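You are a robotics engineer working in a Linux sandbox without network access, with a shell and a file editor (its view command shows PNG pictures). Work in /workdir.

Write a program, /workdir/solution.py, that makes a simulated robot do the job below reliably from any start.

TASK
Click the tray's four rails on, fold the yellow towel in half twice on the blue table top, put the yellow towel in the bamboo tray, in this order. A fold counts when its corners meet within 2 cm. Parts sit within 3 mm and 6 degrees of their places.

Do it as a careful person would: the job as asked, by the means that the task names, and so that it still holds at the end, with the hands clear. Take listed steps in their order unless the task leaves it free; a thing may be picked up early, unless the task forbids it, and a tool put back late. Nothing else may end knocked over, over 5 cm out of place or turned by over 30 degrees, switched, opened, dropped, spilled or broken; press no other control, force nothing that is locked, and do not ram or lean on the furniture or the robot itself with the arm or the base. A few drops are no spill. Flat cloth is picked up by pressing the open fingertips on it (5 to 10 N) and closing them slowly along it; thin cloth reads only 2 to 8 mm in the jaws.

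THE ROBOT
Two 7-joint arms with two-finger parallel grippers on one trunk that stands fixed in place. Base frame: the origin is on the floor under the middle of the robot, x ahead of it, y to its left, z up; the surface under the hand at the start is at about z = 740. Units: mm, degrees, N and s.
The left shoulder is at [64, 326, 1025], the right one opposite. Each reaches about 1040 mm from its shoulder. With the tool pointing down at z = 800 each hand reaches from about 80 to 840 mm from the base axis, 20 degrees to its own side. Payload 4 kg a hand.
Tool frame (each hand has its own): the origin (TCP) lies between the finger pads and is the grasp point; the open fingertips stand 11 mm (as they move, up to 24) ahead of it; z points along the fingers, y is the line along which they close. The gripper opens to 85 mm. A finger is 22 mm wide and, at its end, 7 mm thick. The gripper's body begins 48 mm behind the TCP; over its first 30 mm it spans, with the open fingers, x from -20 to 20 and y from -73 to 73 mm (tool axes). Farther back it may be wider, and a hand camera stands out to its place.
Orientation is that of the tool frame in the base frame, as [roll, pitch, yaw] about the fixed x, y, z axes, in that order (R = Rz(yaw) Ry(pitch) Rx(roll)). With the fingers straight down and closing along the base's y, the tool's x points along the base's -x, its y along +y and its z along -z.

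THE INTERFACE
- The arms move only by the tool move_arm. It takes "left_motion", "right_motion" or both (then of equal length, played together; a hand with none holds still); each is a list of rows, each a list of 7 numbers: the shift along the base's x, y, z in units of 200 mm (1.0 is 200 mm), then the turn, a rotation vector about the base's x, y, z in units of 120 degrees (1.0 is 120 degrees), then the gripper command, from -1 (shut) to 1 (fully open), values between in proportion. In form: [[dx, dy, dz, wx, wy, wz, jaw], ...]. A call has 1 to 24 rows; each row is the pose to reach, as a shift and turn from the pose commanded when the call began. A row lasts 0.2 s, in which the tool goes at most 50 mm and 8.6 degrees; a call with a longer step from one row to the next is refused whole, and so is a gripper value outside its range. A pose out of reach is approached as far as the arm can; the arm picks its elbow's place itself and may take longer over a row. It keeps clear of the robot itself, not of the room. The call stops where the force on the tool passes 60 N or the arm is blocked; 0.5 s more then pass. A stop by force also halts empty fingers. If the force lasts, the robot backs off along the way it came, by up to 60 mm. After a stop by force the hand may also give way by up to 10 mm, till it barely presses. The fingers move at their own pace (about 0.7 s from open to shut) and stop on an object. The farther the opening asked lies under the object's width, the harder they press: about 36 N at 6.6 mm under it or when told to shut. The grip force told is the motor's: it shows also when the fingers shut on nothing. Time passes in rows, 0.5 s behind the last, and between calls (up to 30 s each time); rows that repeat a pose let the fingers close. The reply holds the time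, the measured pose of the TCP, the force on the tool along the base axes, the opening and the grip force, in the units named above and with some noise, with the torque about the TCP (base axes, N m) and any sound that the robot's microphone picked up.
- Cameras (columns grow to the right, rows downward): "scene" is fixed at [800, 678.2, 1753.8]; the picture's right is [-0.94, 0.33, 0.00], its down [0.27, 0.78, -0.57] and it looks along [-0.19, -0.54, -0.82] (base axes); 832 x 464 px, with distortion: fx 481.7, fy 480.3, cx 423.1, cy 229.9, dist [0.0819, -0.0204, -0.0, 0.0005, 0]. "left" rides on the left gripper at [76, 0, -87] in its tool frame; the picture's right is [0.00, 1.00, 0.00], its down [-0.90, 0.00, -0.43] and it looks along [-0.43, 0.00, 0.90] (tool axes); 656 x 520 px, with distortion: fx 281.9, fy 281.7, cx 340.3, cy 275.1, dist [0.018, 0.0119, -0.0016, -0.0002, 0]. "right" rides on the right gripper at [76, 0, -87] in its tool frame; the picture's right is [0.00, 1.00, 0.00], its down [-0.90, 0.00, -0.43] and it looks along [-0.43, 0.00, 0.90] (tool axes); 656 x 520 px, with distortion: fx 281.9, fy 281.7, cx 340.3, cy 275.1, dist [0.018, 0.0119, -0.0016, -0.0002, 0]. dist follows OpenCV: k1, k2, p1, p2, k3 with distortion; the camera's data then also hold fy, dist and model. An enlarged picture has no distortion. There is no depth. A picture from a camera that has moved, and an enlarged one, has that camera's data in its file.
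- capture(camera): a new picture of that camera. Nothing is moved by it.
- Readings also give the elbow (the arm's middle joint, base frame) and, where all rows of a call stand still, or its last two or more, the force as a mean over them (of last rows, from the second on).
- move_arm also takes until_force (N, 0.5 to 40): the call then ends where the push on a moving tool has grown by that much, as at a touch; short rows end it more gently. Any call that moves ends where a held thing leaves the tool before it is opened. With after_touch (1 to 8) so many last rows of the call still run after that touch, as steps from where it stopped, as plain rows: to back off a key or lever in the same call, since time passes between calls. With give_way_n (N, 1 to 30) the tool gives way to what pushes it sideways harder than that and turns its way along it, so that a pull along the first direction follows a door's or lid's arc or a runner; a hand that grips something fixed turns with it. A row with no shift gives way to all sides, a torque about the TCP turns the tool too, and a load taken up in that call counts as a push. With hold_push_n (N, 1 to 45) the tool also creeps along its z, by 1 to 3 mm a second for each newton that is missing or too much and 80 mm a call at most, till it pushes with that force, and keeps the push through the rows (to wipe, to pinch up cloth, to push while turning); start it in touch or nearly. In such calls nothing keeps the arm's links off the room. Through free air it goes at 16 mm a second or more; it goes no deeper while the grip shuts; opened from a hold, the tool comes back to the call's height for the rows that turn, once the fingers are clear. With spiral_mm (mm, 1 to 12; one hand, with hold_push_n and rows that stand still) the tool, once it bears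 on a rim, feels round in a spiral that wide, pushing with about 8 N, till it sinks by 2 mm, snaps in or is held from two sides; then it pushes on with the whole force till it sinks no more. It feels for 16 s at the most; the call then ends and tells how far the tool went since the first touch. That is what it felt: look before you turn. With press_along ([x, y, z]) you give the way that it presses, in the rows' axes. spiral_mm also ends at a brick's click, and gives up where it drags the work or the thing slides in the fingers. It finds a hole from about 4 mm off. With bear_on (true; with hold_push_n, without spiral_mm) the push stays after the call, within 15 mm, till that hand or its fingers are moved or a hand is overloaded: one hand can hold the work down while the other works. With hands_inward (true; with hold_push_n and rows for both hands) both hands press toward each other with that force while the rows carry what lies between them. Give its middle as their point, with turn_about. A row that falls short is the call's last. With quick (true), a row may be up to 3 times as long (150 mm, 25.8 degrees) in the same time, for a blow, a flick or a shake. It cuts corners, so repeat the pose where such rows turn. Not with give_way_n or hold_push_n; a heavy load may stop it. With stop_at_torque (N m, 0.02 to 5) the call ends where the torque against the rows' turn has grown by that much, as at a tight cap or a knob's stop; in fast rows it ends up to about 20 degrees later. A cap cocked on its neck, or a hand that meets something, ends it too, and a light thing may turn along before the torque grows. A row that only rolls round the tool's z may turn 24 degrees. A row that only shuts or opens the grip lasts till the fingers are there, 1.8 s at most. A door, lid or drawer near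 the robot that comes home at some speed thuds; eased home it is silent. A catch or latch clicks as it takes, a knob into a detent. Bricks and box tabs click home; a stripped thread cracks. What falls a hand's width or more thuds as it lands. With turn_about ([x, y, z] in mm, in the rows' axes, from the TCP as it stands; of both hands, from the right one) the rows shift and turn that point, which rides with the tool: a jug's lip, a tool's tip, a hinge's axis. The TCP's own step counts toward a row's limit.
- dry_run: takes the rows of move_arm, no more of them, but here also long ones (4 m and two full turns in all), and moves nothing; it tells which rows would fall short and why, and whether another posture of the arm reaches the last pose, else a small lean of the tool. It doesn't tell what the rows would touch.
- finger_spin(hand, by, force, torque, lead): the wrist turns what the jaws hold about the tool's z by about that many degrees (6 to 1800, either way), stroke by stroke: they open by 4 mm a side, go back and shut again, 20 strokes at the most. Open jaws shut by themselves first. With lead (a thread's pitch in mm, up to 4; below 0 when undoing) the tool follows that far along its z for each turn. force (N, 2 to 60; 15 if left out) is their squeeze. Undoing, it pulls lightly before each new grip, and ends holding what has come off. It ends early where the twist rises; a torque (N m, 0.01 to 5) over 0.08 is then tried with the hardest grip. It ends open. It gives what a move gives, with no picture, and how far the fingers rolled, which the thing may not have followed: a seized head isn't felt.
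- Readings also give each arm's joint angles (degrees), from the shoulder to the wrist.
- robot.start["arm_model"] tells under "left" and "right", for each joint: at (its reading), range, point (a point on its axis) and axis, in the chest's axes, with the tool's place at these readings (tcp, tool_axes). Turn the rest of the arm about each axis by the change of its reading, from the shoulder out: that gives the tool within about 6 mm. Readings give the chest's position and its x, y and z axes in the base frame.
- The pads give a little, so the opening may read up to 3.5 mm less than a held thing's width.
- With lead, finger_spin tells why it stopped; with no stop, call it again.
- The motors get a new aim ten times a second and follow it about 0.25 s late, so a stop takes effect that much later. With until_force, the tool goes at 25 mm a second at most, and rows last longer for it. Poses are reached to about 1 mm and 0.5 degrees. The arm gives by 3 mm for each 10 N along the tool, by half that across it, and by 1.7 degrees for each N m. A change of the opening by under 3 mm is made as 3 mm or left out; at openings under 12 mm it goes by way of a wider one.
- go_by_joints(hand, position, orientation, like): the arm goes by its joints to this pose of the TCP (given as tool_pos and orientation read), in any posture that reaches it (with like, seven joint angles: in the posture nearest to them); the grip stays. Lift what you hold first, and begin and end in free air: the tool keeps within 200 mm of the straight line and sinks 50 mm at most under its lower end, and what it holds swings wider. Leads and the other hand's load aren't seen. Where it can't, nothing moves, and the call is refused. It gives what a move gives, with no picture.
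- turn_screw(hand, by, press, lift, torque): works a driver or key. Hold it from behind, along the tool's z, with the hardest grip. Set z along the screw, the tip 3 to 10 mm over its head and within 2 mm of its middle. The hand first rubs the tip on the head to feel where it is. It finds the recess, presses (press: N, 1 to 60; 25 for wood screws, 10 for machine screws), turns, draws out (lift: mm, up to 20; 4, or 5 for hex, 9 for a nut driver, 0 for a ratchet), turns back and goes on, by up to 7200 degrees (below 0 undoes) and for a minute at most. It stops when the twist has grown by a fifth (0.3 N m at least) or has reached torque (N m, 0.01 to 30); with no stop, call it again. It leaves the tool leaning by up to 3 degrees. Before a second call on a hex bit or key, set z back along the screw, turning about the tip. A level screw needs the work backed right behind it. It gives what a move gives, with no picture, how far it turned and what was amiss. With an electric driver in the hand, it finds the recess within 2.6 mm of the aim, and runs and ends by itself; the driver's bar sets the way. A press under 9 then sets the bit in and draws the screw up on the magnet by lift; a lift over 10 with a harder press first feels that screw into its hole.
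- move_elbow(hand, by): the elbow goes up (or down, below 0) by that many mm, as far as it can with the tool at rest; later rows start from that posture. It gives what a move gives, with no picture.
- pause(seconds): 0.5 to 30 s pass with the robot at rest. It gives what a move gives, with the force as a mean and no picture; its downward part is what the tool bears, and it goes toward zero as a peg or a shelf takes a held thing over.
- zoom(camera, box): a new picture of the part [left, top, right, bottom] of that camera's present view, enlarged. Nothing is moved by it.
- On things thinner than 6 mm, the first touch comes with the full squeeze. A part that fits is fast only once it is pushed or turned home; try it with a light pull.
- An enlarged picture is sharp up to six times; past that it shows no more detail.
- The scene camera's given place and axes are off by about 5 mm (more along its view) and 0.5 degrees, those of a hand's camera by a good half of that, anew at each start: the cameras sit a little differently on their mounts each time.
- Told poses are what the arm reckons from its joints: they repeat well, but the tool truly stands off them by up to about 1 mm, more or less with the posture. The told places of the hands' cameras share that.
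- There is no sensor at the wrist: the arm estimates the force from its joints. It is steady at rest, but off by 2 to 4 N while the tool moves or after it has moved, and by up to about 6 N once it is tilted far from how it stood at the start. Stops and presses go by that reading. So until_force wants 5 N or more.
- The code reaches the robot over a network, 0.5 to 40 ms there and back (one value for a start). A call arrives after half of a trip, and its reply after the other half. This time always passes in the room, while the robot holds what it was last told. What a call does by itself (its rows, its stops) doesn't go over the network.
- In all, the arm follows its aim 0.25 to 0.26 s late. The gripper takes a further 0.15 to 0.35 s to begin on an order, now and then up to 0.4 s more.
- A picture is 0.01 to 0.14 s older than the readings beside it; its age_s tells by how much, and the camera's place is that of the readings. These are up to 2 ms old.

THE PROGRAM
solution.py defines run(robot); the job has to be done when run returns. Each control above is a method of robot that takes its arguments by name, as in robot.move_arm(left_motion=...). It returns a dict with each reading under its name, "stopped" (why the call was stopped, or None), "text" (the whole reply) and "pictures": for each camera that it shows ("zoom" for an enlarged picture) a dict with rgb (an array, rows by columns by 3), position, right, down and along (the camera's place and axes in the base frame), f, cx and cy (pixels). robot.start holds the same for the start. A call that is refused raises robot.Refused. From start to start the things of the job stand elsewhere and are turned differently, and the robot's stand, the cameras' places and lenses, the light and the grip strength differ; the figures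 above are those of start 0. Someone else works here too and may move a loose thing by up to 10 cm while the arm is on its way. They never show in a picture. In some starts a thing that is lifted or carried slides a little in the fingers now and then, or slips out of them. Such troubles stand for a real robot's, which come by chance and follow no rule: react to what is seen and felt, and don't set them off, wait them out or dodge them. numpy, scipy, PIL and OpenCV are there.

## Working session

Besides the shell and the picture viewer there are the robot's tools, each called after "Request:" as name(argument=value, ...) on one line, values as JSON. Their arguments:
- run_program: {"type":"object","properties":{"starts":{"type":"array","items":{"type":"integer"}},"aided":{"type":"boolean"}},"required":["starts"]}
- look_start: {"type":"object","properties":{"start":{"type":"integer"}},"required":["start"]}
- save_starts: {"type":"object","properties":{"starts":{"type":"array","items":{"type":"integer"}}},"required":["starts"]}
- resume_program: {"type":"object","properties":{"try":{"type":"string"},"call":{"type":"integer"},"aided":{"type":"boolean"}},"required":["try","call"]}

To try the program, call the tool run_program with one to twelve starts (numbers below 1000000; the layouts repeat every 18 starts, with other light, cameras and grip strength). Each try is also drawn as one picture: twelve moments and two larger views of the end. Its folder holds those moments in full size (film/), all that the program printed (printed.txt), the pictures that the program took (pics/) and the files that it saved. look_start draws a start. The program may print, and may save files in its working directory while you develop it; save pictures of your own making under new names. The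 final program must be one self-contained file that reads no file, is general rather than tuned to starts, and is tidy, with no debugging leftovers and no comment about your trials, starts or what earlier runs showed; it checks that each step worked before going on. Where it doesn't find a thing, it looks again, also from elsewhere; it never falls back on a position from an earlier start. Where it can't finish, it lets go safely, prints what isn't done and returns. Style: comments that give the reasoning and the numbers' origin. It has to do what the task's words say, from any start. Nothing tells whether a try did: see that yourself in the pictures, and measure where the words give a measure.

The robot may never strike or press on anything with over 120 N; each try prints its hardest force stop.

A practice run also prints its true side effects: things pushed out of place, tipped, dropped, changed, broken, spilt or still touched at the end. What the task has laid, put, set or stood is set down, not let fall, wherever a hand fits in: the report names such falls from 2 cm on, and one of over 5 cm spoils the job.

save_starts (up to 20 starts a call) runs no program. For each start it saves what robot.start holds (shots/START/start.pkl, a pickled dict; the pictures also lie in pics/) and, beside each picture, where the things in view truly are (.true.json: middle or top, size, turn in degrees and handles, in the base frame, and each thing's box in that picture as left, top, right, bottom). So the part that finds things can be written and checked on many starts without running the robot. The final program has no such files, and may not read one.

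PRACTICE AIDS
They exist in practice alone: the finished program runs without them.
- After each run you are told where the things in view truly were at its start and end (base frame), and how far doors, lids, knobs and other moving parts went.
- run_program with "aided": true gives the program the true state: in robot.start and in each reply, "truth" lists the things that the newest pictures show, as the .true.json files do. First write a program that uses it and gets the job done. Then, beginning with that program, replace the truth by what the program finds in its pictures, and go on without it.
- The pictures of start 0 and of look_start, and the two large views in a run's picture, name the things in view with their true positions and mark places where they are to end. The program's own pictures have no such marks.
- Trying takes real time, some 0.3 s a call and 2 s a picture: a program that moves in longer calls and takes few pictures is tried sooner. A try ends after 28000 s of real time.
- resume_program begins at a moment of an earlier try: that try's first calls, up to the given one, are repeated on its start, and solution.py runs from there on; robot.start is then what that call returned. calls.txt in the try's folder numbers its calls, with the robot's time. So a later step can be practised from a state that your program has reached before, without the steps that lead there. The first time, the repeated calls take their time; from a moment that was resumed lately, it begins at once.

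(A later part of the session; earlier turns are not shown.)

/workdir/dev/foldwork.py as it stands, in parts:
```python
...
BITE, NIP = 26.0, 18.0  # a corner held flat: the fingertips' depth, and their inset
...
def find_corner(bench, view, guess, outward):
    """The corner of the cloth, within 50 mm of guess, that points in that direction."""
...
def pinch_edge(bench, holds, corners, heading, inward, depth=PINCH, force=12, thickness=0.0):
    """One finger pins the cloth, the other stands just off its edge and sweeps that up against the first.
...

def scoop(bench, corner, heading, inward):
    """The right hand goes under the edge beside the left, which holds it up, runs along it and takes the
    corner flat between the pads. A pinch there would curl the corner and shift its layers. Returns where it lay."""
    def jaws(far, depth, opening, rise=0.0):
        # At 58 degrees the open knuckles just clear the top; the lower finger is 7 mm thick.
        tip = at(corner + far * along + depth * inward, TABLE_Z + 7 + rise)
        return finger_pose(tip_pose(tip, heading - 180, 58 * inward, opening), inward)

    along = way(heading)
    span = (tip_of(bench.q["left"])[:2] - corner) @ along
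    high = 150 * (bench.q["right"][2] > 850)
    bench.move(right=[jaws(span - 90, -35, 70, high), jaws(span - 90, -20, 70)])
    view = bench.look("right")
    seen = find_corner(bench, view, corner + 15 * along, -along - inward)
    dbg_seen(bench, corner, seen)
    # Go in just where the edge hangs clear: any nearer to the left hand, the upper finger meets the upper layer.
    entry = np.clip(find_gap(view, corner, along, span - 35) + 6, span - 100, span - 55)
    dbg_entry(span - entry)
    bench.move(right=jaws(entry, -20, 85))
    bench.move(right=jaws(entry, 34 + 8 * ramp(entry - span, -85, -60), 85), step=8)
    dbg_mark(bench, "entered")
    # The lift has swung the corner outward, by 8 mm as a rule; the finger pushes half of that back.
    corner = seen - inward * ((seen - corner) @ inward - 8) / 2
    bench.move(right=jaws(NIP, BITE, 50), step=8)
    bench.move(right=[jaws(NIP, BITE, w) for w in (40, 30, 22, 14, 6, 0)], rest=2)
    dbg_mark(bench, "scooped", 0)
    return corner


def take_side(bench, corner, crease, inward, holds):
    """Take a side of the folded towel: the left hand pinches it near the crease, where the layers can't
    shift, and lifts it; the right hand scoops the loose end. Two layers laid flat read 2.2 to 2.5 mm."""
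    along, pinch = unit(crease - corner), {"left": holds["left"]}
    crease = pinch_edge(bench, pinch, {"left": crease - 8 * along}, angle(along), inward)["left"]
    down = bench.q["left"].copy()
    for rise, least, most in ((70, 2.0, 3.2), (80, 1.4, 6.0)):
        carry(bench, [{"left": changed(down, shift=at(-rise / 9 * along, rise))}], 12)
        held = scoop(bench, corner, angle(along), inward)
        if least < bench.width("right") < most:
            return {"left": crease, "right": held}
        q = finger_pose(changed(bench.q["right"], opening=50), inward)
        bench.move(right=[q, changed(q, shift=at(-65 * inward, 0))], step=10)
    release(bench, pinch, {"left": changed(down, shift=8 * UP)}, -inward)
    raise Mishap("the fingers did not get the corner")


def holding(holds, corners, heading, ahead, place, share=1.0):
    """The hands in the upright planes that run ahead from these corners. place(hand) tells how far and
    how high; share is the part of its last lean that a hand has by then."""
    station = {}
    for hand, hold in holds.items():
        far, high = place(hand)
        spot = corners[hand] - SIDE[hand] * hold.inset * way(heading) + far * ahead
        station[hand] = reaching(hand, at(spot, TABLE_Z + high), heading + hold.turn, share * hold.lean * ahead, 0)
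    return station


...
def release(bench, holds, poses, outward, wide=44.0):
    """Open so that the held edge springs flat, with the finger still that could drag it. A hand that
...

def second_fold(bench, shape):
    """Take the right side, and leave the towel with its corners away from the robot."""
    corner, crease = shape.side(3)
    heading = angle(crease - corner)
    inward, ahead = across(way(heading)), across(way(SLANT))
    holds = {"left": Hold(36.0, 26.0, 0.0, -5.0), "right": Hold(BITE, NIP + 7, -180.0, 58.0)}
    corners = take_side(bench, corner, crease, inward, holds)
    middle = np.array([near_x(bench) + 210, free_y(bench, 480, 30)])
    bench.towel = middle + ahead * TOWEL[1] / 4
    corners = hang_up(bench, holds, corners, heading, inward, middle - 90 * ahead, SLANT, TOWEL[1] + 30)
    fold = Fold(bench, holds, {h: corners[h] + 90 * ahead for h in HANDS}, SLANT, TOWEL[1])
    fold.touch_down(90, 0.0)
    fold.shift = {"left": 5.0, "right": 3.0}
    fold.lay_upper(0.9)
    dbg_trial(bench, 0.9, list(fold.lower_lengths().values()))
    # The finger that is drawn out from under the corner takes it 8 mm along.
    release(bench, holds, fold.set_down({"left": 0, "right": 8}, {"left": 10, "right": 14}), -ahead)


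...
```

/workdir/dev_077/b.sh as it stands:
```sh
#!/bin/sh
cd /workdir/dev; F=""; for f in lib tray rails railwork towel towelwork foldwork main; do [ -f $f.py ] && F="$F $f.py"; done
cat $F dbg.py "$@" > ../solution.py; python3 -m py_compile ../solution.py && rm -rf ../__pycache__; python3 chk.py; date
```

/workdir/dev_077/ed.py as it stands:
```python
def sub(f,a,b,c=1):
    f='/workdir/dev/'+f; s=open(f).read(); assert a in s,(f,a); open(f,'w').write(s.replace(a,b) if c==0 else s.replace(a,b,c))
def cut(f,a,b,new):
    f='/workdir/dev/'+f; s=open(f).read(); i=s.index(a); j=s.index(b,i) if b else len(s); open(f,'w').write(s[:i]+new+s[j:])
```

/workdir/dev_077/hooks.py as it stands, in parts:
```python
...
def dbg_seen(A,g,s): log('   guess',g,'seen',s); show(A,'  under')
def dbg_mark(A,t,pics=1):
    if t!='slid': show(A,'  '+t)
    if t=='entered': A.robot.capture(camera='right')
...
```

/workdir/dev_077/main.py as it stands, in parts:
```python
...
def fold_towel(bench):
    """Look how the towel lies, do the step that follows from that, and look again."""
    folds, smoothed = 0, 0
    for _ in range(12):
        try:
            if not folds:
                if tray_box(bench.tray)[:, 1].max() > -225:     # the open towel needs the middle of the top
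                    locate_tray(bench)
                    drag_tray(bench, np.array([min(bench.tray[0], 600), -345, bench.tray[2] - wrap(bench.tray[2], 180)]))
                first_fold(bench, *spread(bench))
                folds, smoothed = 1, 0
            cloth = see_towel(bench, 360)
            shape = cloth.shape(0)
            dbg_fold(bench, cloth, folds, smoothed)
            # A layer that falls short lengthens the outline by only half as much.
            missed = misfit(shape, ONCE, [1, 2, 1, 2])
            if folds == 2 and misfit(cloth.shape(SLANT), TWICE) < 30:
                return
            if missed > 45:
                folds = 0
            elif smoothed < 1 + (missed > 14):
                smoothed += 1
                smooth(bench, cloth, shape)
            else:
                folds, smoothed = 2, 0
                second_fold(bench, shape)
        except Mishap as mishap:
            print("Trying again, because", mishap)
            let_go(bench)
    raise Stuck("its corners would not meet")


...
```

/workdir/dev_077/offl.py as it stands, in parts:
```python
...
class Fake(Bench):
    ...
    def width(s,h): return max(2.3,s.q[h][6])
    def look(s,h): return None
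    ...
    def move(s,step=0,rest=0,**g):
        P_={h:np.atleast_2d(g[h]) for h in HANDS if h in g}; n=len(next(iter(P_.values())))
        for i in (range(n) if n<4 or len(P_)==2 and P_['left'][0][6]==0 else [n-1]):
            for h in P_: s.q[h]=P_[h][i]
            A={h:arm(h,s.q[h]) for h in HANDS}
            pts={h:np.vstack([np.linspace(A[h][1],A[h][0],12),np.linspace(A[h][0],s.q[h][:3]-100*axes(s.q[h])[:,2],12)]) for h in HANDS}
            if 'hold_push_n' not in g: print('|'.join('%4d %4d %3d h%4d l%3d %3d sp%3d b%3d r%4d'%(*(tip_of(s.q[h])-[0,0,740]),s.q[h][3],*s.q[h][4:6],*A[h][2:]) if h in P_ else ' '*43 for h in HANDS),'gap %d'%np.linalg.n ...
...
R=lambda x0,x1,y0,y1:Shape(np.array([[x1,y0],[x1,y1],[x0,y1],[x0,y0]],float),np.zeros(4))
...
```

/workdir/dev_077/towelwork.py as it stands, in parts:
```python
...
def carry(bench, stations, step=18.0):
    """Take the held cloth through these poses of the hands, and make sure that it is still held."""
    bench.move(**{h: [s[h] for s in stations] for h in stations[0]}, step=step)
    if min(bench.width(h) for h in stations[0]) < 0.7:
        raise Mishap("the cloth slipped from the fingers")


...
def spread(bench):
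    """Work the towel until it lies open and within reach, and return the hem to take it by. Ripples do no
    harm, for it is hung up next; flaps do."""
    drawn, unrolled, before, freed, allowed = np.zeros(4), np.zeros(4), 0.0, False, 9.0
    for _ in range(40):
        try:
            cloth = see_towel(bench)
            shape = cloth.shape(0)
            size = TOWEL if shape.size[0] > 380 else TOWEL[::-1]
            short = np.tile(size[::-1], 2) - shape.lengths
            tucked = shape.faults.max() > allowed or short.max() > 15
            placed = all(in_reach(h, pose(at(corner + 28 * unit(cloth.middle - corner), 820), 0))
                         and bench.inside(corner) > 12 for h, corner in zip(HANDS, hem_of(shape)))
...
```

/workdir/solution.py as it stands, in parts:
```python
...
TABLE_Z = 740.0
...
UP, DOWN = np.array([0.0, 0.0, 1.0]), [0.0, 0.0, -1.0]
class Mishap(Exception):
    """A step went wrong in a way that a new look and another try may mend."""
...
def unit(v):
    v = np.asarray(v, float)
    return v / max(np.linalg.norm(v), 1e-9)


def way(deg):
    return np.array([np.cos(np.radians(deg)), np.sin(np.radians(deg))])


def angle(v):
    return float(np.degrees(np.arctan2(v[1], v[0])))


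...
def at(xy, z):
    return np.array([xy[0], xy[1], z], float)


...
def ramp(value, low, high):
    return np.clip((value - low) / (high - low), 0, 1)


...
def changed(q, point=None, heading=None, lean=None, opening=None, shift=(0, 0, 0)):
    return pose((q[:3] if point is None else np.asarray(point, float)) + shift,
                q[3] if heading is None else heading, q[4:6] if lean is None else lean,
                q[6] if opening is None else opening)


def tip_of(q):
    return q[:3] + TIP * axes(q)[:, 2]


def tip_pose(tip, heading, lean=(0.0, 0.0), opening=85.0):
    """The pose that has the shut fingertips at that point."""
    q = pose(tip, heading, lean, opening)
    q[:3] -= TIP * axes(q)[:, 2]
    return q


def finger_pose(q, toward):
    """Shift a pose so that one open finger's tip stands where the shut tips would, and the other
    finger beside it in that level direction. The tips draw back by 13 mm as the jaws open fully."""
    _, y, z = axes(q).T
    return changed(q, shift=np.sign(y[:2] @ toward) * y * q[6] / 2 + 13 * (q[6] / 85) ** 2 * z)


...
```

View /workdir/pics/m.png

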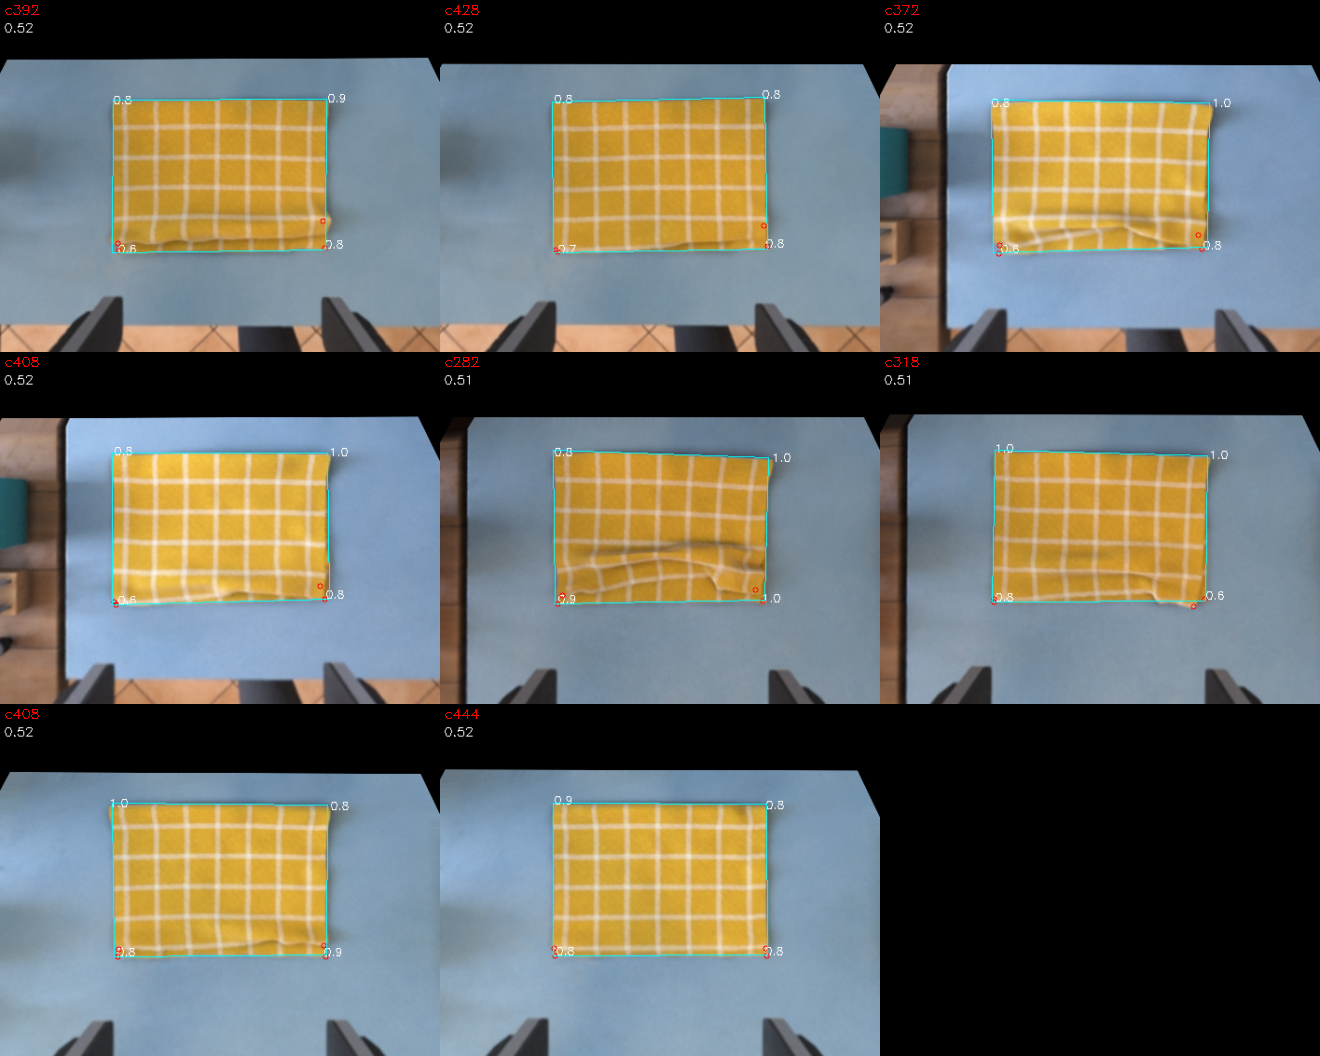

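```bash
cd /workdir/dev; python3 - <<'E'
exec(open('/workdir/dev/ed.py').read())
cut('foldwork.py','def scoop(','def holding(','''def scoop(bench, corner, heading, inward, leeway):
    """The right hand goes under the edge beside the left, which holds it up, runs along it and takes the
    corner flat between the pads. A pinch there would curl the corner and shift its layers. Returns where
    it lay, or None with the hand withdrawn."""
    def jaws(far, depth, opening, rise=0.0):
        # At 58 degrees the open knuckles just clear the top; the lower finger is 7 mm thick.
        tip = at(corner + far * along + depth * inward, TABLE_Z + 7 + rise)
        return finger_pose(tip_pose(tip, heading - 180, 58 * inward, opening), inward)

    along = way(heading)
    span = (tip_of(bench.q["left"])[:2] - corner) @ along
    high = 150 * (bench.q["right"][2] > 850)
    bench.move(right=[jaws(span - 90, -35, 70, high), jaws(span - 90, -20, 70)])
    view = bench.look("right")
    seen = find_corner(bench, view, corner + 15 * along, -along - inward)
    dbg_seen(bench, corner, seen)
    # A clean lift draws the corner 10 to 20 mm along; more shows that the edge has curled down.
    if (seen - corner) @ along > 24 * leeway:
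        return None
    # Go in just where the edge hangs clear: any nearer to the left hand, the upper finger meets the upper layer.
    entry = np.clip(find_gap(view, corner, along, span - 35) + 6, span - 100, span - 55)
    dbg_entry(span - entry)
    bench.move(right=jaws(entry, -20, 85))
    bench.move(right=jaws(entry, 34 + 8 * ramp(entry - span, -85, -60), 85), step=8)
    dbg_mark(bench, "entered")
    # The lift has swung the corner outward, by 8 mm as a rule; the finger pushes half of that back.
    corner = seen - inward * ((seen - corner) @ inward - 8) / 2
    bench.move(right=jaws(NIP, BITE, 50), step=8)
    bench.move(right=[jaws(NIP, BITE, w) for w in (40, 30, 22, 14, 6, 0)], rest=2)
    dbg_mark(bench, "scooped", 0)
    if abs(bench.width("right") - 2.35) < 0.3 * leeway ** 3:       # two layers, laid flat
        return corner
    bench.move(right=[jaws(NIP, BITE, 40), jaws(NIP, -40, 40)], step=10)
    return None


def take_side(bench, corner, crease, inward, holds, leeway):
    """Take a side of the folded towel: the left hand pinches it near the crease, where the layers can't
    shift, and lifts it; the right hand scoops the loose end. leeway, from 1 up, loosens the checks."""
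    along, pinch = unit(crease - corner), {"left": holds["left"]}
    crease = pinch_edge(bench, pinch, {"left": crease - 8 * along}, angle(along), inward, force=20, thickness=2.5)["left"]
    down = bench.q["left"].copy()
    carry(bench, [{"left": changed(down, lean=2.5 * inward, shift=at(-8 * along, 70))}], 12)
    held = scoop(bench, corner, angle(along), inward, leeway)
    if held is None:
        down = changed(down, lean=2.5 * inward, shift=8 * UP)
        bench.move(left=down, step=12)
        release(bench, pinch, {"left": down}, -inward)
        raise Mishap("the fingers did not get the corner flat")
    return {"left": crease, "right": held}


''')
sub('foldwork.py','def second_fold(bench, shape):','def second_fold(bench, shape, leeway):')
sub('foldwork.py','take_side(bench, corner, crease, inward, holds)\n','take_side(bench, corner, crease, inward, holds, leeway)\n')
sub('foldwork.py','{"left": 0, "right": 8}','{"left": 0, "right": 6}')
sub('foldwork.py','takes it 8 mm along','takes it 6 mm along')
sub('main.py','folds, smoothed = 0, 0\n    for _ in range(12):','folds, smoothed, tries = 0, 0, 0\n    for _ in range(16):')
sub('main.py','''            elif smoothed < 1 + (missed > 14):''','''            elif smoothed < 2:''')
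sub('main.py','''                folds, smoothed = 2, 0
                second_fold(bench, shape)''','''                folds, smoothed, tries = 2, 1, tries + 1
                second_fold(bench, shape, max(1.0, tries / 2))''')
E
sed -i 's/for _ in range(40):/for _ in range(40):/' towelwork.py; grep -n "tip_of(bench.q\[\"left\"\])" foldwork.py; ./b.sh hooks.py; sed -i 's/for _ in range(40):/for _ in range(22):/' ../solution.py; grep -n "range(22)" ../solution.py; python3 - <<'E'
import sys; sys.argv=['x']
exec(open('/workdir/dev/offl.py').read().split("if __name__")[0])
dbg_entry=dbg_corners
def find_gap(*a): return 90
B=Fake((721,-65),(537,-330,90)); m=np.array([540,130.])
second_fold(B,R(m[0]-112,m[0]+112,m[1]-156,m[1]+156),1.0)
E
```

```text
78:    span = (tip_of(bench.q["left"])[:2] - corner) @ along
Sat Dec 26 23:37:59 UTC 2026
1335:    for _ in range(22):
 618  -10  71 h   0 l  0   2 sp666 b 72 r  33| 400 -400 256 h   0 l  0   0 sp459 b 68 r  12 gap 433
 618  -10   1 h   0 l  0   2 sp657 b 64 r  33|                                            gap 435
 610   13  77 h   0 l  0   2 sp649 b 69 r  31|                                            gap 450
                                           | 520  -34 182 h-180 l  0  58 sp462 b 64 r-131 gap 171
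                                           | 520  -19  32 h-180 l  0  58 sp462 b 58 r-111 gap 191
                                           | 524  -12  36 h-180 l  0  58 sp466 b 58 r-112 gap 181
                                           | 524   41  36 h-180 l  0  58 sp473 b 56 r-114 gap 149
                                           | 461   21  25 h-180 l  0  58 sp410 b 57 r-100 gap 206
                                           | 461    4   7 h-180 l  0  58 sp412 b 57 r -97 gap 225
 625   25  36 h   0 l  0  -4 sp630 b 59 r  23| 460   25  38 h-180 l  0  52 sp408 b 50 r-107 gap 202
 674   84 122 h  19 l  1  -3 sp665 b 73 r  38| 519   29 126 h-160 l-14  40 sp556 b 64 r-148 gap 191
 715  120 214 h  39 l  3  -2 sp708 b 89 r  55| 586   16 221 h-141 l-20  25 sp702 b100 r-160 gap 180
 743  131 307 h  55 l 15  -5 sp703 b 83 r  70| 649   -4 317 h-124 l -1  24 sp704 b 92 r-144 gap 207
 758  126 307 h  65 l 16  -5 sp707 b 82 r  80| 688  -23 317 h-115 l  6  20 sp702 b 86 r-133 gap 210
 758  126 307 h  65 l 16  -5 sp707 b 82 r  80| 688  -23 317 h-115 l  6  20 sp702 b 86 r-133 gap 210
 722  143 279 h  65 l  9  -2 sp704 b 88 r  80| 652   -6 289 h-115 l  0  18 sp708 b 93 r-136 gap 200
 604  198 252 h  65 l  1   0 sp622 b 79 r  78| 534   48 262 h-115 l-15  11 sp702 b102 r-146 gap 178
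 496  248 117 h  65 l  1   0 sp462 b 47 r  74| 426   98 127 h-115 l-15   7 sp614 b 74 r-149 gap 170
 533  231 115 h  65 l  1   0 sp497 b 50 r  75| 463   81 125 h-115 l-15   7 sp631 b 77 r-147 gap 170
 598  206  83 h  65 l  2  -1 sp547 b 50 r  76| 533   52  90 h-115 l-29  15 sp702 b 98 r-138 gap 189
 617  197  35 h  65 l  4  -1 sp548 b 44 r  76| 553   42  38 h-115 l-36  30 sp709 b 98 r-128 gap 220
 646  184  10 h  65 l  4  -2 sp573 b 44 r  77| 579   30  14 h-115 l-32  38 sp704 b 93 r-120 gap 233
 666  174   8 h  65 l  4  -2 sp595 b 48 r  77| 570   33  21 h-115 l-32  38 sp695 b 91 r-118 gap 221
 666  174  38 h  65 l  4  -2 sp598 b 51 r  77| 595    4  21 h-115 l-31  39 sp704 b 94 r-118 gap 256
 666  174  88 h  65 l  4  -2 sp607 b 57 r  77| 595    4  71 h-115 l-31  39 sp702 b 96 r-120 gap 256
```

Request:
run_program(starts=[191,192,193,194,195,196,197,198,199,200,201,202], aided=true)

```text
start 191: the program ran to its end; ended at 560 s after 409 calls; force stops 0; side effects: none; picture: runs/084_start191/film.png
truly, at the start (base frame, mm): bamboo tray middle [520.0, -415.0, 758.0], turned -2.0 degrees; long tray rail middle [541.0, 249.0, 747.0], turned -80.0 degrees; long tray rail middle [360.0, 151.0, 747.0], turned 20.0 degrees; short tray rail middle [346.0, -116.0, 747.0], turned 114.0 degrees; short tray rail middle [521.0, 133.0, 747.0], turned -135.0 degrees; yellow towel middle [561.0, -128.0, 758.0], its own corners [[501.0, -35.0, 741.0], [494.0, -181.0, 744.0], [658.0, -221.0, 742.0], [645.0, -12.0, 746.0]], 22% lying open; blue table top top [571.0, -165.0, 740.0], turned 90.0 degrees; bamboo tray top [520.0, -415.0, 748.0], turned 178.0 degrees
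truly, at the end (base frame, mm): bamboo tray middle [450.0, -297.0, 758.0], turned -3.0 degrees; long tray rail middle [344.0, -293.0, 779.0], turned -2.0 degrees; long tray rail middle [556.0, -302.0, 779.0], turned -3.0 degrees; short tray rail middle [444.0, -440.0, 779.0], turned -3.0 degrees; short tray rail middle [457.0, -155.0, 779.0], turned -3.0 degrees; yellow towel middle [434.0, -302.0, 752.0], its own corners [[484.0, -422.0, 754.0], [496.0, -418.0, 755.0], [496.0, -420.0, 752.0], [494.0, -416.0, 750.0]], 26% lying open; blue table top top [571.0, -165.0, 740.0], turned 90.0 degrees; bamboo tray top [450.0, -297.0, 748.0], turned 177.0 degrees; cutlery divider middle [411.0, 410.0, 795.0], turned -90.0 degrees; cutlery divider middle [375.0, 410.0, 795.0], turned -90.0 degrees; glass prong middle [397.0, 495.0, 801.0], turned -90.0 degrees; glass prong middle [441.0, 495.0, 801.0], turned -90.0 degrees; glass prong middle [485.0, 495.0, 801.0], turned -90.0 degrees; cutlery holder middle [508.0, 410.0, 784.0], turned -90.0 degrees; divider packing middle [393.0, 410.0, 752.0], turned -90.0 degrees; glass prong middle [529.0, 495.0, 801.0], turned -90.0 degrees
The rails are on, and the folded towel lies in the tray.

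start 192: the program ran to its end; ended at 696 s after 523 calls; force stops 0; side effects: none; picture: runs/084_start192/film.png
truly, at the start (base frame, mm): bamboo tray middle [557.0, -399.0, 758.0], turned 103.0 degrees; long tray rail middle [626.0, 284.0, 753.0], turned -67.0 degrees; long tray rail middle [563.0, 366.0, 747.0], turned 90.0 degrees; short tray rail middle [606.0, 68.0, 747.0], turned -179.0 degrees; short tray rail middle [468.0, 121.0, 747.0], turned -110.0 degrees; yellow towel middle [626.0, -103.0, 759.0], its own corners [[580.0, 7.0, 741.0], [550.0, -140.0, 741.0], [728.0, -201.0, 741.0], [721.0, -1.0, 741.0]], 22% lying open; blue table top top [621.0, -115.0, 740.0], turned 90.0 degrees; bamboo tray top [557.0, -399.0, 748.0], turned -77.0 degrees; cutlery divider middle [461.0, 460.0, 795.0], turned -90.0 degrees; cutlery divider middle [425.0, 460.0, 795.0], turned -90.0 degrees; cutlery holder middle [558.0, 460.0, 784.0], turned -90.0 degrees; divider packing middle [443.0, 460.0, 752.0], turned -90.0 degrees; drain bung middle [363.0, 460.0, 751.0], turned -90.0 degrees; glass prong middle [491.0, 545.0, 801.0], turned -90.0 degrees; glass prong middle [535.0, 545.0, 801.0], turned -90.0 degrees; glass prong middle [447.0, 545.0, 801.0], turned -90.0 degrees
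truly, at the end (base frame, mm): bamboo tray middle [449.0, -296.0, 758.0], turned 177.0 degrees; long tray rail middle [343.0, -290.0, 779.0], turned -3.0 degrees; long tray rail middle [554.0, -302.0, 779.0], turned 177.0 degrees; short tray rail middle [457.0, -153.0, 779.0], turned -3.0 degrees; short tray rail middle [440.0, -439.0, 779.0], turned -3.0 degrees; yellow towel middle [451.0, -297.0, 753.0], its own corners [[513.0, -412.0, 756.0], [517.0, -410.0, 756.0], [516.0, -413.0, 750.0], [518.0, -407.0, 749.0]], 24% lying open; blue table top top [621.0, -115.0, 740.0], turned 90.0 degrees; bamboo tray top [449.0, -296.0, 748.0], turned -3.0 degrees; cutlery divider middle [425.0, 460.0, 795.0], turned -90.0 degrees; cutlery divider middle [461.0, 460.0, 795.0], turned -90.0 degrees; glass prong middle [447.0, 545.0, 801.0], turned -90.0 degrees; drain bung middle [363.0, 460.0, 751.0], turned -90.0 degrees; divider packing middle [443.0, 460.0, 752.0], turned -90.0 degrees; glass prong middle [491.0, 545.0, 801.0], turned -90.0 degrees; cutlery holder middle [558.0, 460.0, 784.0], turned -90.0 degrees; glass prong middle [535.0, 545.0, 801.0], turned -90.0 degrees
The rails are on, and the folded towel lies in the tray.

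start 193: the program ran to its end; ended at 898 s after 693 calls; force stops 0; side effects: none; picture: runs/084_start193/film.png
truly, at the start (base frame, mm): bamboo tray middle [532.0, -330.0, 758.0], turned -119.0 degrees; long tray rail middle [451.0, 317.0, 753.0], turned -79.0 degrees; long tray rail middle [489.0, 421.0, 747.0], turned -76.0 degrees; short tray rail middle [467.0, 174.0, 747.0], turned -77.0 degrees; short tray rail middle [358.0, 92.0, 747.0], turned -113.0 degrees; yellow towel middle [519.0, -41.0, 760.0], its own corners [[458.0, 59.0, 741.0], [455.0, -84.0, 741.0], [633.0, -103.0, 741.0], [579.0, 87.0, 741.0]], 22% lying open; blue table top top [571.0, -65.0, 740.0], turned 90.0 degrees; bamboo tray top [532.0, -330.0, 748.0], turned 61.0 degrees; cutlery holder middle [508.0, 510.0, 784.0], turned -90.0 degrees; cutlery divider middle [411.0, 510.0, 795.0], turned -90.0 degrees; cutlery divider middle [375.0, 510.0, 795.0], turned -90.0 degrees; divider packing middle [393.0, 510.0, 752.0], turned -90.0 degrees; drain bung middle [313.0, 510.0, 751.0], turned -90.0 degrees; glass prong middle [485.0, 595.0, 801.0], turned -90.0 degrees; glass prong middle [529.0, 595.0, 801.0], turned -90.0 degrees; glass prong middle [441.0, 595.0, 801.0], turned -90.0 degrees
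truly, at the end (base frame, mm): bamboo tray middle [449.0, -299.0, 758.0], turned -176.0 degrees; long tray rail middle [555.0, -291.0, 779.0], turned -176.0 degrees; long tray rail middle [344.0, -306.0, 779.0], turned 4.0 degrees; short tray rail middle [439.0, -156.0, 779.0], turned 4.0 degrees; short tray rail middle [460.0, -442.0, 779.0], turned 4.0 degrees; yellow towel middle [445.0, -302.0, 753.0], its own corners [[522.0, -404.0, 754.0], [519.0, -412.0, 754.0], [519.0, -413.0, 750.0], [511.0, -411.0, 749.0]], 25% lying open; blue table top top [571.0, -65.0, 740.0], turned 90.0 degrees; bamboo tray top [449.0, -299.0, 748.0], turned 4.0 degrees; cutlery divider middle [411.0, 510.0, 795.0], turned -90.0 degrees; cutlery divider middle [375.0, 510.0, 795.0], turned -90.0 degrees; cutlery holder middle [508.0, 510.0, 784.0], turned -90.0 degrees; divider packing middle [393.0, 510.0, 752.0], turned -90.0 degrees; glass prong middle [397.0, 595.0, 801.0], turned -90.0 degrees; glass prong middle [441.0, 595.0, 801.0], turned -90.0 degrees; drain bung middle [313.0, 510.0, 751.0], turned -90.0 degrees; glass prong middle [485.0, 595.0, 801.0], turned -90.0 degrees
The rails are on, and the folded towel lies in the tray.

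start 194: the program ran to its end; ended at 946 s after 703 calls; force stops 0; side effects: none; picture: runs/084_start194/film.png
truly, at the start (base frame, mm): bamboo tray middle [529.0, -338.0, 758.0], turned 18.0 degrees; long tray rail middle [498.0, 481.0, 747.0], turned -86.0 degrees; long tray rail middle [644.0, 414.0, 747.0], turned -94.0 degrees; short tray rail middle [606.0, 290.0, 747.0], turned 129.0 degrees; short tray rail middle [439.0, 240.0, 747.0], turned -58.0 degrees; yellow towel middle [669.0, 74.0, 759.0], its own corners [[587.0, 170.0, 741.0], [620.0, 22.0, 741.0], [789.0, 18.0, 745.0], [742.0, 176.0, 761.0]], 22% lying open; blue table top top [670.0, 35.0, 740.0], turned 90.0 degrees; bamboo tray top [529.0, -338.0, 748.0], turned -162.0 degrees; cutlery divider middle [475.0, 610.0, 795.0], turned -90.0 degrees; cutlery divider middle [511.0, 610.0, 795.0], turned -90.0 degrees; divider packing middle [493.0, 610.0, 752.0], turned -90.0 degrees; drain bung middle [413.0, 610.0, 751.0], turned -90.0 degrees; cutlery holder middle [608.0, 610.0, 784.0], turned -90.0 degrees
truly, at the end (base frame, mm): bamboo tray middle [485.0, -291.0, 758.0], turned 0.0 degrees; long tray rail middle [379.0, -291.0, 779.0], turned 0.0 degrees; long tray rail middle [591.0, -290.0, 779.0], turned 0.0 degrees; short tray rail middle [484.0, -148.0, 779.0], turned 0.0 degrees; short tray rail middle [485.0, -434.0, 779.0], turned 0.0 degrees; yellow towel middle [486.0, -290.0, 753.0], its own corners [[555.0, -398.0, 752.0], [556.0, -402.0, 749.0], [563.0, -398.0, 749.0], [543.0, -383.0, 749.0]], 24% lying open; blue table top top [670.0, 35.0, 740.0], turned 90.0 degrees; bamboo tray top [485.0, -291.0, 748.0], turned -180.0 degrees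; cutlery divider middle [475.0, 610.0, 795.0], turned -90.0 degrees; cutlery divider middle [511.0, 610.0, 795.0], turned -90.0 degrees; drain bung middle [413.0, 610.0, 751.0], turned -90.0 degrees; divider packing middle [493.0, 610.0, 752.0], turned -90.0 degrees; glass prong middle [497.0, 695.0, 801.0], turned -90.0 degrees; cutlery holder middle [608.0, 610.0, 784.0], turned -90.0 degrees; glass prong middle [541.0, 695.0, 801.0], turned -90.0 degrees; glass prong middle [585.0, 695.0, 801.0], turned -90.0 degrees
Trying again, because the jaws missed the rail
Trying again, because the fingers did not get the corner flat
Trying again, because the fingers did not get the corner flat
The rails are on, and the folded towel lies in the tray.

start 195: the program ran to its end; ended at 752 s after 557 calls; force stops 0; side effects: none; picture: runs/084_start195/film.png
truly, at the start (base frame, mm): bamboo tray middle [524.0, -246.0, 758.0], turned 92.0 degrees; long tray rail middle [506.0, 391.0, 747.0], turned -102.0 degrees; long tray rail middle [583.0, 234.0, 747.0], turned -113.0 degrees; short tray rail middle [299.0, 360.0, 747.0], turned -133.0 degrees; short tray rail middle [310.0, 123.0, 747.0], turned 54.0 degrees; yellow towel middle [469.0, 9.0, 760.0], its own corners [[408.0, 109.0, 741.0], [405.0, -34.0, 741.0], [583.0, -53.0, 741.0], [529.0, 137.0, 741.0]], 22% lying open; blue table top top [521.0, -15.0, 740.0], turned 90.0 degrees; bamboo tray top [524.0, -246.0, 748.0], turned -88.0 degrees; cutlery holder middle [458.0, 560.0, 784.0], turned -90.0 degrees; cutlery divider middle [361.0, 560.0, 795.0], turned -90.0 degrees; cutlery divider middle [325.0, 560.0, 795.0], turned -90.0 degrees; divider packing middle [343.0, 560.0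, 752.0], turned -90.0 degrees; glass prong middle [479.0, 645.0, 801.0], turned -90.0 degrees; glass prong middle [435.0, 645.0, 801.0], turned -90.0 degrees; glass prong middle [391.0, 645.0, 801.0], turned -90.0 degrees; drain bung middle [263.0, 560.0, 751.0], turned -90.0 degrees
truly, at the end (base frame, mm): bamboo tray middle [453.0, -291.0, 758.0], turned 179.0 degrees; long tray rail middle [559.0, -293.0, 779.0], turned 179.0 degrees; long tray rail middle [347.0, -289.0, 779.0], turned 179.0 degrees; short tray rail middle [450.0, -434.0, 779.0], turned 179.0 degrees; short tray rail middle [456.0, -148.0, 779.0], turned 179.0 degrees; yellow towel middle [450.0, -295.0, 753.0], its own corners [[507.0, -410.0, 752.0], [523.0, -406.0, 754.0], [522.0, -409.0, 749.0], [522.0, -399.0, 749.0]], 25% lying open; blue table top top [521.0, -15.0, 740.0], turned 90.0 degrees; bamboo tray top [453.0, -291.0, 748.0], turned -1.0 degrees; cutlery divider middle [361.0, 560.0, 795.0], turned -90.0 degrees; cutlery divider middle [325.0, 560.0, 795.0], turned -90.0 degrees; cutlery holder middle [458.0, 560.0, 784.0], turned -90.0 degrees; divider packing middle [343.0, 560.0, 752.0], turned -90.0 degrees; glass prong middle [391.0, 645.0, 801.0], turned -90.0 degrees; glass prong middle [347.0, 645.0, 801.0], turned -90.0 degrees; drain bung middle [263.0, 560.0, 751.0], turned -90.0 degrees; prong packing middle [413.0, 645.0, 753.0], turned -90.0 degrees
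Trying again, because the jaws missed the rail
The rails are on, and the folded towel lies in the tray.

start 196: the program ran to its end; ended at 681 s after 490 calls; force stops 0; side effects: none; picture: runs/084_start196/film.png
truly, at the start (base frame, mm): bamboo tray middle [559.0, -289.0, 758.0], turned -170.0 degrees; long tray rail middle [569.0, 462.0, 747.0], turned 51.0 degrees; long tray rail middle [594.0, 332.0, 747.0], turned -82.0 degrees; short tray rail middle [625.0, 254.0, 747.0], turned -175.0 degrees; short tray rail middle [521.0, 112.0, 747.0], turned -116.0 degrees; yellow towel middle [729.0, -12.0, 759.0], its own corners [[663.0, 98.0, 741.0], [650.0, -60.0, 741.0], [835.0, -84.0, 744.0], [811.0, 103.0, 741.0]], 25% lying open; bamboo tray top [559.0, -289.0, 748.0], turned 10.0 degrees
truly, at the end (base frame, mm): bamboo tray middle [535.0, -289.0, 758.0], turned -180.0 degrees; long tray rail middle [429.0, -289.0, 779.0], turned 0.0 degrees; long tray rail middle [641.0, -289.0, 779.0], turned 0.0 degrees; short tray rail middle [535.0, -146.0, 779.0], turned 0.0 degrees; short tray rail middle [536.0, -432.0, 779.0], turned 0.0 degrees; yellow towel middle [536.0, -290.0, 753.0], its own corners [[603.0, -401.0, 754.0], [619.0, -389.0, 752.0], [618.0, -392.0, 749.0], [600.0, -402.0, 749.0]], 25% lying open; blue table top top [721.0, -15.0, 740.0], turned 90.0 degrees; bamboo tray top [535.0, -289.0, 748.0], turned 0.0 degrees; cutlery divider middle [525.0, 560.0, 795.0], turned -90.0 degrees; drain bung middle [463.0, 560.0, 751.0], turned -90.0 degrees; cutlery divider middle [561.0, 560.0, 795.0], turned -90.0 degrees; divider packing middle [543.0, 560.0, 752.0], turned -90.0 degrees; cutlery holder middle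 [658.0, 560.0, 784.0], turned -90.0 degrees; hoop rail middle [423.0, 734.0, 751.0], turned -91.0 degrees
The rails are on, and the folded towel lies in the tray.

start 197: the program ran to its end; ended at 863 s after 637 calls; force stops 0; side effects: none; picture: runs/084_start197/film.png
truly, at the start (base frame, mm): bamboo tray middle [598.0, -316.0, 758.0], turned 92.0 degrees; long tray rail middle [381.0, 124.0, 747.0], turned 102.0 degrees; long tray rail middle [365.0, 356.0, 747.0], turned -120.0 degrees; short tray rail middle [432.0, 240.0, 753.0], turned -1.0 degrees; short tray rail middle [639.0, 174.0, 747.0], turned -108.0 degrees; yellow towel middle [519.0, -41.0, 760.0], its own corners [[458.0, 59.0, 741.0], [455.0, -84.0, 741.0], [633.0, -103.0, 741.0], [579.0, 87.0, 741.0]], 22% lying open; blue table top top [571.0, -65.0, 740.0], turned 90.0 degrees; bamboo tray top [598.0, -316.0, 748.0], turned -88.0 degrees
truly, at the end (base frame, mm): bamboo tray middle [454.0, -289.0, 758.0], turned 179.0 degrees; long tray rail middle [348.0, -288.0, 779.0], turned 179.0 degrees; long tray rail middle [560.0, -290.0, 779.0], turned 179.0 degrees; short tray rail middle [452.0, -432.0, 779.0], turned -1.0 degrees; short tray rail middle [455.0, -146.0, 779.0], turned -1.0 degrees; yellow towel middle [449.0, -288.0, 753.0], its own corners [[519.0, -390.0, 755.0], [528.0, -393.0, 754.0], [527.0, -394.0, 751.0], [525.0, -394.0, 749.0]], 24% lying open; blue table top top [571.0, -65.0, 740.0], turned 90.0 degrees; bamboo tray top [454.0, -289.0, 748.0], turned -1.0 degrees; cutlery divider middle [375.0, 510.0, 795.0], turned -90.0 degrees; divider packing middle [393.0, 510.0, 752.0], turned -90.0 degrees; drain bung middle [313.0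, 510.0, 751.0], turned -90.0 degrees
Trying again, because stopped in row 3 (left hand): the held thing left the tool
Trying again, because stopped in row 4 (left hand): the held thing left the tool
Trying again, because the fingers did not get the corner flat
The rails are on, and the folded towel lies in the tray.

start 198: the program ran to its end; ended at 765 s after 577 calls; force stops 0; side effects: none; picture: runs/084_start198/film.png
truly, at the start (base frame, mm): bamboo tray middle [610.0, -247.0, 758.0], turned 133.0 degrees; long tray rail middle [459.0, 405.0, 747.0], turned 127.0 degrees; long tray rail middle [460.0, 184.0, 747.0], turned -9.0 degrees; short tray rail middle [704.0, 421.0, 747.0], turned 152.0 degrees; short tray rail middle [584.0, 247.0, 747.0], turned -49.0 degrees; yellow towel middle [619.0, 59.0, 760.0], its own corners [[558.0, 159.0, 741.0], [555.0, 16.0, 741.0], [733.0, -3.0, 741.0], [678.0, 187.0, 741.0]], 22% lying open; blue table top top [670.0, 35.0, 740.0], turned 90.0 degrees; bamboo tray top [610.0, -247.0, 748.0], turned -47.0 degrees
truly, at the end (base frame, mm): bamboo tray middle [493.0, -289.0, 758.0], turned 177.0 degrees; long tray rail middle [387.0, -284.0, 779.0], turned 178.0 degrees; long tray rail middle [599.0, -294.0, 779.0], turned 177.0 degrees; short tray rail middle [486.0, -432.0, 779.0], turned -3.0 degrees; short tray rail middle [500.0, -146.0, 779.0], turned -3.0 degrees; yellow towel middle [494.0, -292.0, 753.0], its own corners [[554.0, -408.0, 753.0], [563.0, -405.0, 754.0], [565.0, -403.0, 751.0], [563.0, -403.0, 749.0]], 25% lying open; blue table top top [670.0, 35.0, 740.0], turned 90.0 degrees; bamboo tray top [493.0, -289.0, 748.0], turned -3.0 degrees; cutlery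 divider middle [475.0, 610.0, 795.0], turned -90.0 degrees; cutlery divider middle [511.0, 610.0, 795.0], turned -90.0 degrees; drain bung middle [413.0, 610.0, 751.0], turned -90.0 degrees; divider packing middle [493.0, 610.0, 752.0], turned -90.0 degrees; glass prong middle [497.0, 695.0, 801.0], turned -90.0 degrees; cutlery holder middle [608.0, 610.0, 784.0], turned -90.0 degrees; glass prong middle [541.0, 695.0, 801.0], turned -90.0 degrees; glass prong middle [585.0, 695.0, 801.0], turned -90.0 degrees
Trying again, because the jaws missed the rail
The rails are on, and the folded towel lies in the tray.

start 199: the program ran to its end; ended at 910 s after 661 calls; force stops 0; side effects: none; picture: runs/084_start199/film.png
truly, at the start (base frame, mm): bamboo tray middle [571.0, -422.0, 758.0], turned -16.0 degrees; long tray rail middle [525.0, 433.0, 747.0], turned -75.0 degrees; long tray rail middle [463.0, 143.0, 747.0], turned 92.0 degrees; short tray rail middle [420.0, 289.0, 747.0], turned 59.0 degrees; short tray rail middle [595.0, 272.0, 747.0], turned 4.0 degrees; yellow towel middle [569.0, 9.0, 760.0], its own corners [[508.0, 109.0, 741.0], [505.0, -34.0, 741.0], [683.0, -53.0, 741.0], [629.0, 137.0, 741.0]], 22% lying open; blue table top top [621.0, -15.0, 740.0], turned 90.0 degrees; bamboo tray top [571.0, -422.0, 748.0], turned 164.0 degrees; cutlery divider middle [461.0, 560.0, 795.0], turned -90.0 degrees; cutlery divider middle [425.0, 560.0, 795.0], turned -90.0 degrees; cutlery holder middle [558.0, 560.0, 784.0], turned -90.0 degrees; divider packing middle [443.0, 560.0, 752.0], turned -90.0 degrees; drain bung middle [363.0, 560.0, 751.0], turned -90.0 degrees
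truly, at the end (base frame, mm): bamboo tray middle [449.0, -292.0, 758.0], turned -1.0 degrees; long tray rail middle [343.0, -290.0, 779.0], turned 179.0 degrees; long tray rail middle [555.0, -295.0, 779.0], turned 179.0 degrees; short tray rail middle [446.0, -435.0, 779.0], turned -1.0 degrees; short tray rail middle [453.0, -149.0, 779.0], turned -1.0 degrees; yellow towel middle [452.0, -290.0, 754.0], its own corners [[525.0, -398.0, 749.0], [541.0, -387.0, 752.0], [508.0, -410.0, 749.0], [544.0, -379.0, 751.0]], 25% lying open; blue table top top [621.0, -15.0, 740.0], turned 90.0 degrees; bamboo tray top [449.0, -292.0, 748.0], turned 179.0 degrees; cutlery divider middle [425.0, 560.0, 795.0], turned -90.0 degrees; cutlery divider middle [461.0, 560.0, 795.0], turned -90.0 degrees; drain bung middle [363.0, 560.0, 751.0], turned -90.0 degrees; divider packing middle [443.0, 560.0, 752.0], turned -90.0 degrees; cutlery holder middle [558.0, 560.0, 784.0], turned -90.0 degrees
The rails are on, and the folded towel lies in the tray.

start 200: the program ran to its end; ended at 836 s after 646 calls; force stops 0; side effects: none; picture: runs/084_start200/film.png
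truly, at the start (base frame, mm): bamboo tray middle [658.0, -403.0, 758.0], turned -31.0 degrees; long tray rail middle [519.0, 318.0, 747.0], turned 91.0 degrees; long tray rail middle [629.0, 225.0, 753.0], turned -116.0 degrees; short tray rail middle [720.0, 97.0, 747.0], turned -152.0 degrees; short tray rail middle [451.0, -65.0, 747.0], turned -96.0 degrees; yellow towel middle [657.0, -98.0, 760.0], its own corners [[625.0, 14.0, 741.0], [577.0, -127.0, 749.0], [754.0, -172.0, 742.0], [769.0, -8.0, 751.0]], 21% lying open; blue table top top [671.0, -115.0, 740.0], turned 90.0 degrees; bamboo tray top [658.0, -403.0, 748.0], turned 149.0 degrees; cutlery divider middle [511.0, 460.0, 795.0], turned -90.0 degrees; cutlery divider middle [475.0, 460.0, 795.0], turned -90.0 degrees; cutlery holder middle [608.0, 460.0, 784.0], turned -90.0 degrees; divider packing middle [493.0, 460.0, 752.0], turned -90.0 degrees; drain bung middle [413.0, 460.0, 751.0], turned -90.0 degrees
truly, at the end (base frame, mm): bamboo tray middle [492.0, -289.0, 758.0], turned -3.0 degrees; long tray rail middle [598.0, -295.0, 779.0], turned 177.0 degrees; long tray rail middle [387.0, -284.0, 779.0], turned -3.0 degrees; short tray rail middle [485.0, -432.0, 779.0], turned -3.0 degrees; short tray rail middle [499.0, -146.0, 779.0], turned -3.0 degrees; yellow towel middle [489.0, -289.0, 753.0], its own corners [[542.0, -409.0, 749.0], [560.0, -402.0, 756.0], [560.0, -399.0, 751.0], [559.0, -399.0, 749.0]], 25% lying open; blue table top top [671.0, -115.0, 740.0], turned 90.0 degrees; bamboo tray top [492.0, -289.0, 748.0], turned 177.0 degrees; cutlery divider middle [475.0, 460.0, 795.0], turned -90.0 degrees; cutlery divider middle [511.0, 460.0, 795.0], turned -90.0 degrees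; drain bung middle [413.0, 460.0, 751.0], turned -90.0 degrees; glass prong middle [497.0, 545.0, 801.0], turned -90.0 degrees; divider packing middle [493.0, 460.0, 752.0], turned -90.0 degrees; glass prong middle [541.0, 545.0, 801.0], turned -90.0 degrees; glass prong middle [585.0, 545.0, 801.0], turned -90.0 degrees; cutlery holder middle [608.0, 460.0, 784.0], turned -90.0 degrees
Trying again, because the jaws missed the rail
Trying again, because the fingers did not get the corner flat
The rails are on, and the folded towel lies in the tray.

start 201: the program ran to its end; ended at 603 s after 448 calls; force stops 0; side effects: none; picture: runs/084_start201/film.png
truly, at the start (base frame, mm): bamboo tray middle [583.0, -395.0, 758.0], turned -64.0 degrees; long tray rail middle [475.0, 307.0, 747.0], turned 85.0 degrees; long tray rail middle [472.0, 237.0, 747.0], turned 95.0 degrees; short tray rail middle [566.0, 83.0, 747.0], turned 173.0 degrees; short tray rail middle [612.0, 166.0, 747.0], turned -168.0 degrees; yellow towel middle [569.0, -91.0, 760.0], its own corners [[508.0, 9.0, 741.0], [505.0, -134.0, 741.0], [683.0, -153.0, 741.0], [629.0, 37.0, 741.0]], 22% lying open; blue table top top [621.0, -115.0, 740.0], turned 90.0 degrees; bamboo tray top [583.0, -395.0, 748.0], turned 116.0 degrees; cutlery divider middle [461.0, 460.0, 795.0], turned -90.0 degrees; cutlery divider middle [425.0, 460.0, 795.0], turned -90.0 degrees
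truly, at the end (base frame, mm): bamboo tray middle [449.0, -292.0, 758.0], turned -2.0 degrees; long tray rail middle [343.0, -289.0, 779.0], turned 178.0 degrees; long tray rail middle [555.0, -296.0, 779.0], turned 178.0 degrees; short tray rail middle [454.0, -150.0, 779.0], turned -2.0 degrees; short tray rail middle [445.0, -435.0, 779.0], turned -2.0 degrees; yellow towel middle [474.0, -261.0, 760.0], its own corners [[511.0, -391.0, 753.0], [582.0, -239.0, 805.0], [596.0, -236.0, 791.0], [549.0, -384.0, 772.0]], 28% lying open; blue table top top [621.0, -115.0, 740.0], turned 90.0 degrees; bamboo tray top [449.0, -292.0, 748.0], turned 178.0 degrees; cutlery divider middle [425.0, 460.0, 795.0], turned -90.0 degrees; cutlery divider middle [461.0, 460.0, 795.0], turned -90.0 degrees; drain bung middle [363.0, 460.0, 751.0], turned -90.0 degrees; divider packing middle [443.0, 460.0, 752.0], turned -90.0 degrees; cutlery holder middle [558.0, 460.0, 784.0], turned -90.0 degrees
Stopped, because the towel hangs over a rail. Not done: put the towel in the tray

start 202: the program ran to its end; ended at 796 s after 589 calls; force stops 0; side effects: none; picture: runs/084_start202/film.png
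truly, at the start (base frame, mm): bamboo tray middle [512.0, -312.0, 758.0], turned 3.0 degrees; long tray rail middle [482.0, 395.0, 747.0], turned 107.0 degrees; long tray rail middle [533.0, 244.0, 753.0], turned -112.0 degrees; short tray rail middle [371.0, 232.0, 747.0], turned 120.0 degrees; short tray rail middle [347.0, 37.0, 747.0], turned 144.0 degrees; yellow towel middle [583.0, -52.0, 760.0], its own corners [[569.0, 58.0, 741.0], [505.0, -73.0, 746.0], [659.0, -181.0, 741.0], [694.0, 24.0, 748.0]], 21% lying open; blue table top top [571.0, -65.0, 740.0], turned 90.0 degrees; bamboo tray top [512.0, -312.0, 748.0], turned -177.0 degrees
truly, at the end (base frame, mm): bamboo tray middle [449.0, -288.0, 758.0], turned 1.0 degrees; long tray rail middle [555.0, -287.0, 779.0], turned 1.0 degrees; long tray rail middle [343.0, -289.0, 779.0], turned -179.0 degrees; short tray rail middle [448.0, -145.0, 779.0], turned 0.0 degrees; short tray rail middle [451.0, -431.0, 779.0], turned 0.0 degrees; yellow towel middle [449.0, -288.0, 753.0], its own corners [[518.0, -398.0, 753.0], [528.0, -393.0, 755.0], [529.0, -394.0, 752.0], [523.0, -391.0, 750.0]], 25% lying open; blue table top top [571.0, -65.0, 740.0], turned 90.0 degrees; bamboo tray top [449.0, -288.0, 748.0], turned -179.0 degrees; cutlery divider middle [411.0, 510.0, 795.0], turned -90.0 degrees; cutlery divider middle [375.0, 510.0, 795.0], turned -90.0 degrees; cutlery holder middle [508.0, 510.0, 784.0], turned -90.0 degrees; divider packing middle [393.0, 510.0, 752.0], turned -90.0 degrees; glass prong middle [397.0, 595.0, 801.0], turned -90.0 degrees; glass prong middle [441.0, 595.0, 801.0], turned -90.0 degrees; drain bung middle [313.0, 510.0, 751.0], turned -90.0 degrees; glass prong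 middle [485.0, 595.0, 801.0], turned -90.0 degrees
Trying again, because the jaws missed the rail
Trying again, because the fingers did not get the corner flat
Trying again, because the fingers did not get the corner flat
The rails are on, and the folded towel lies in the tray.
```

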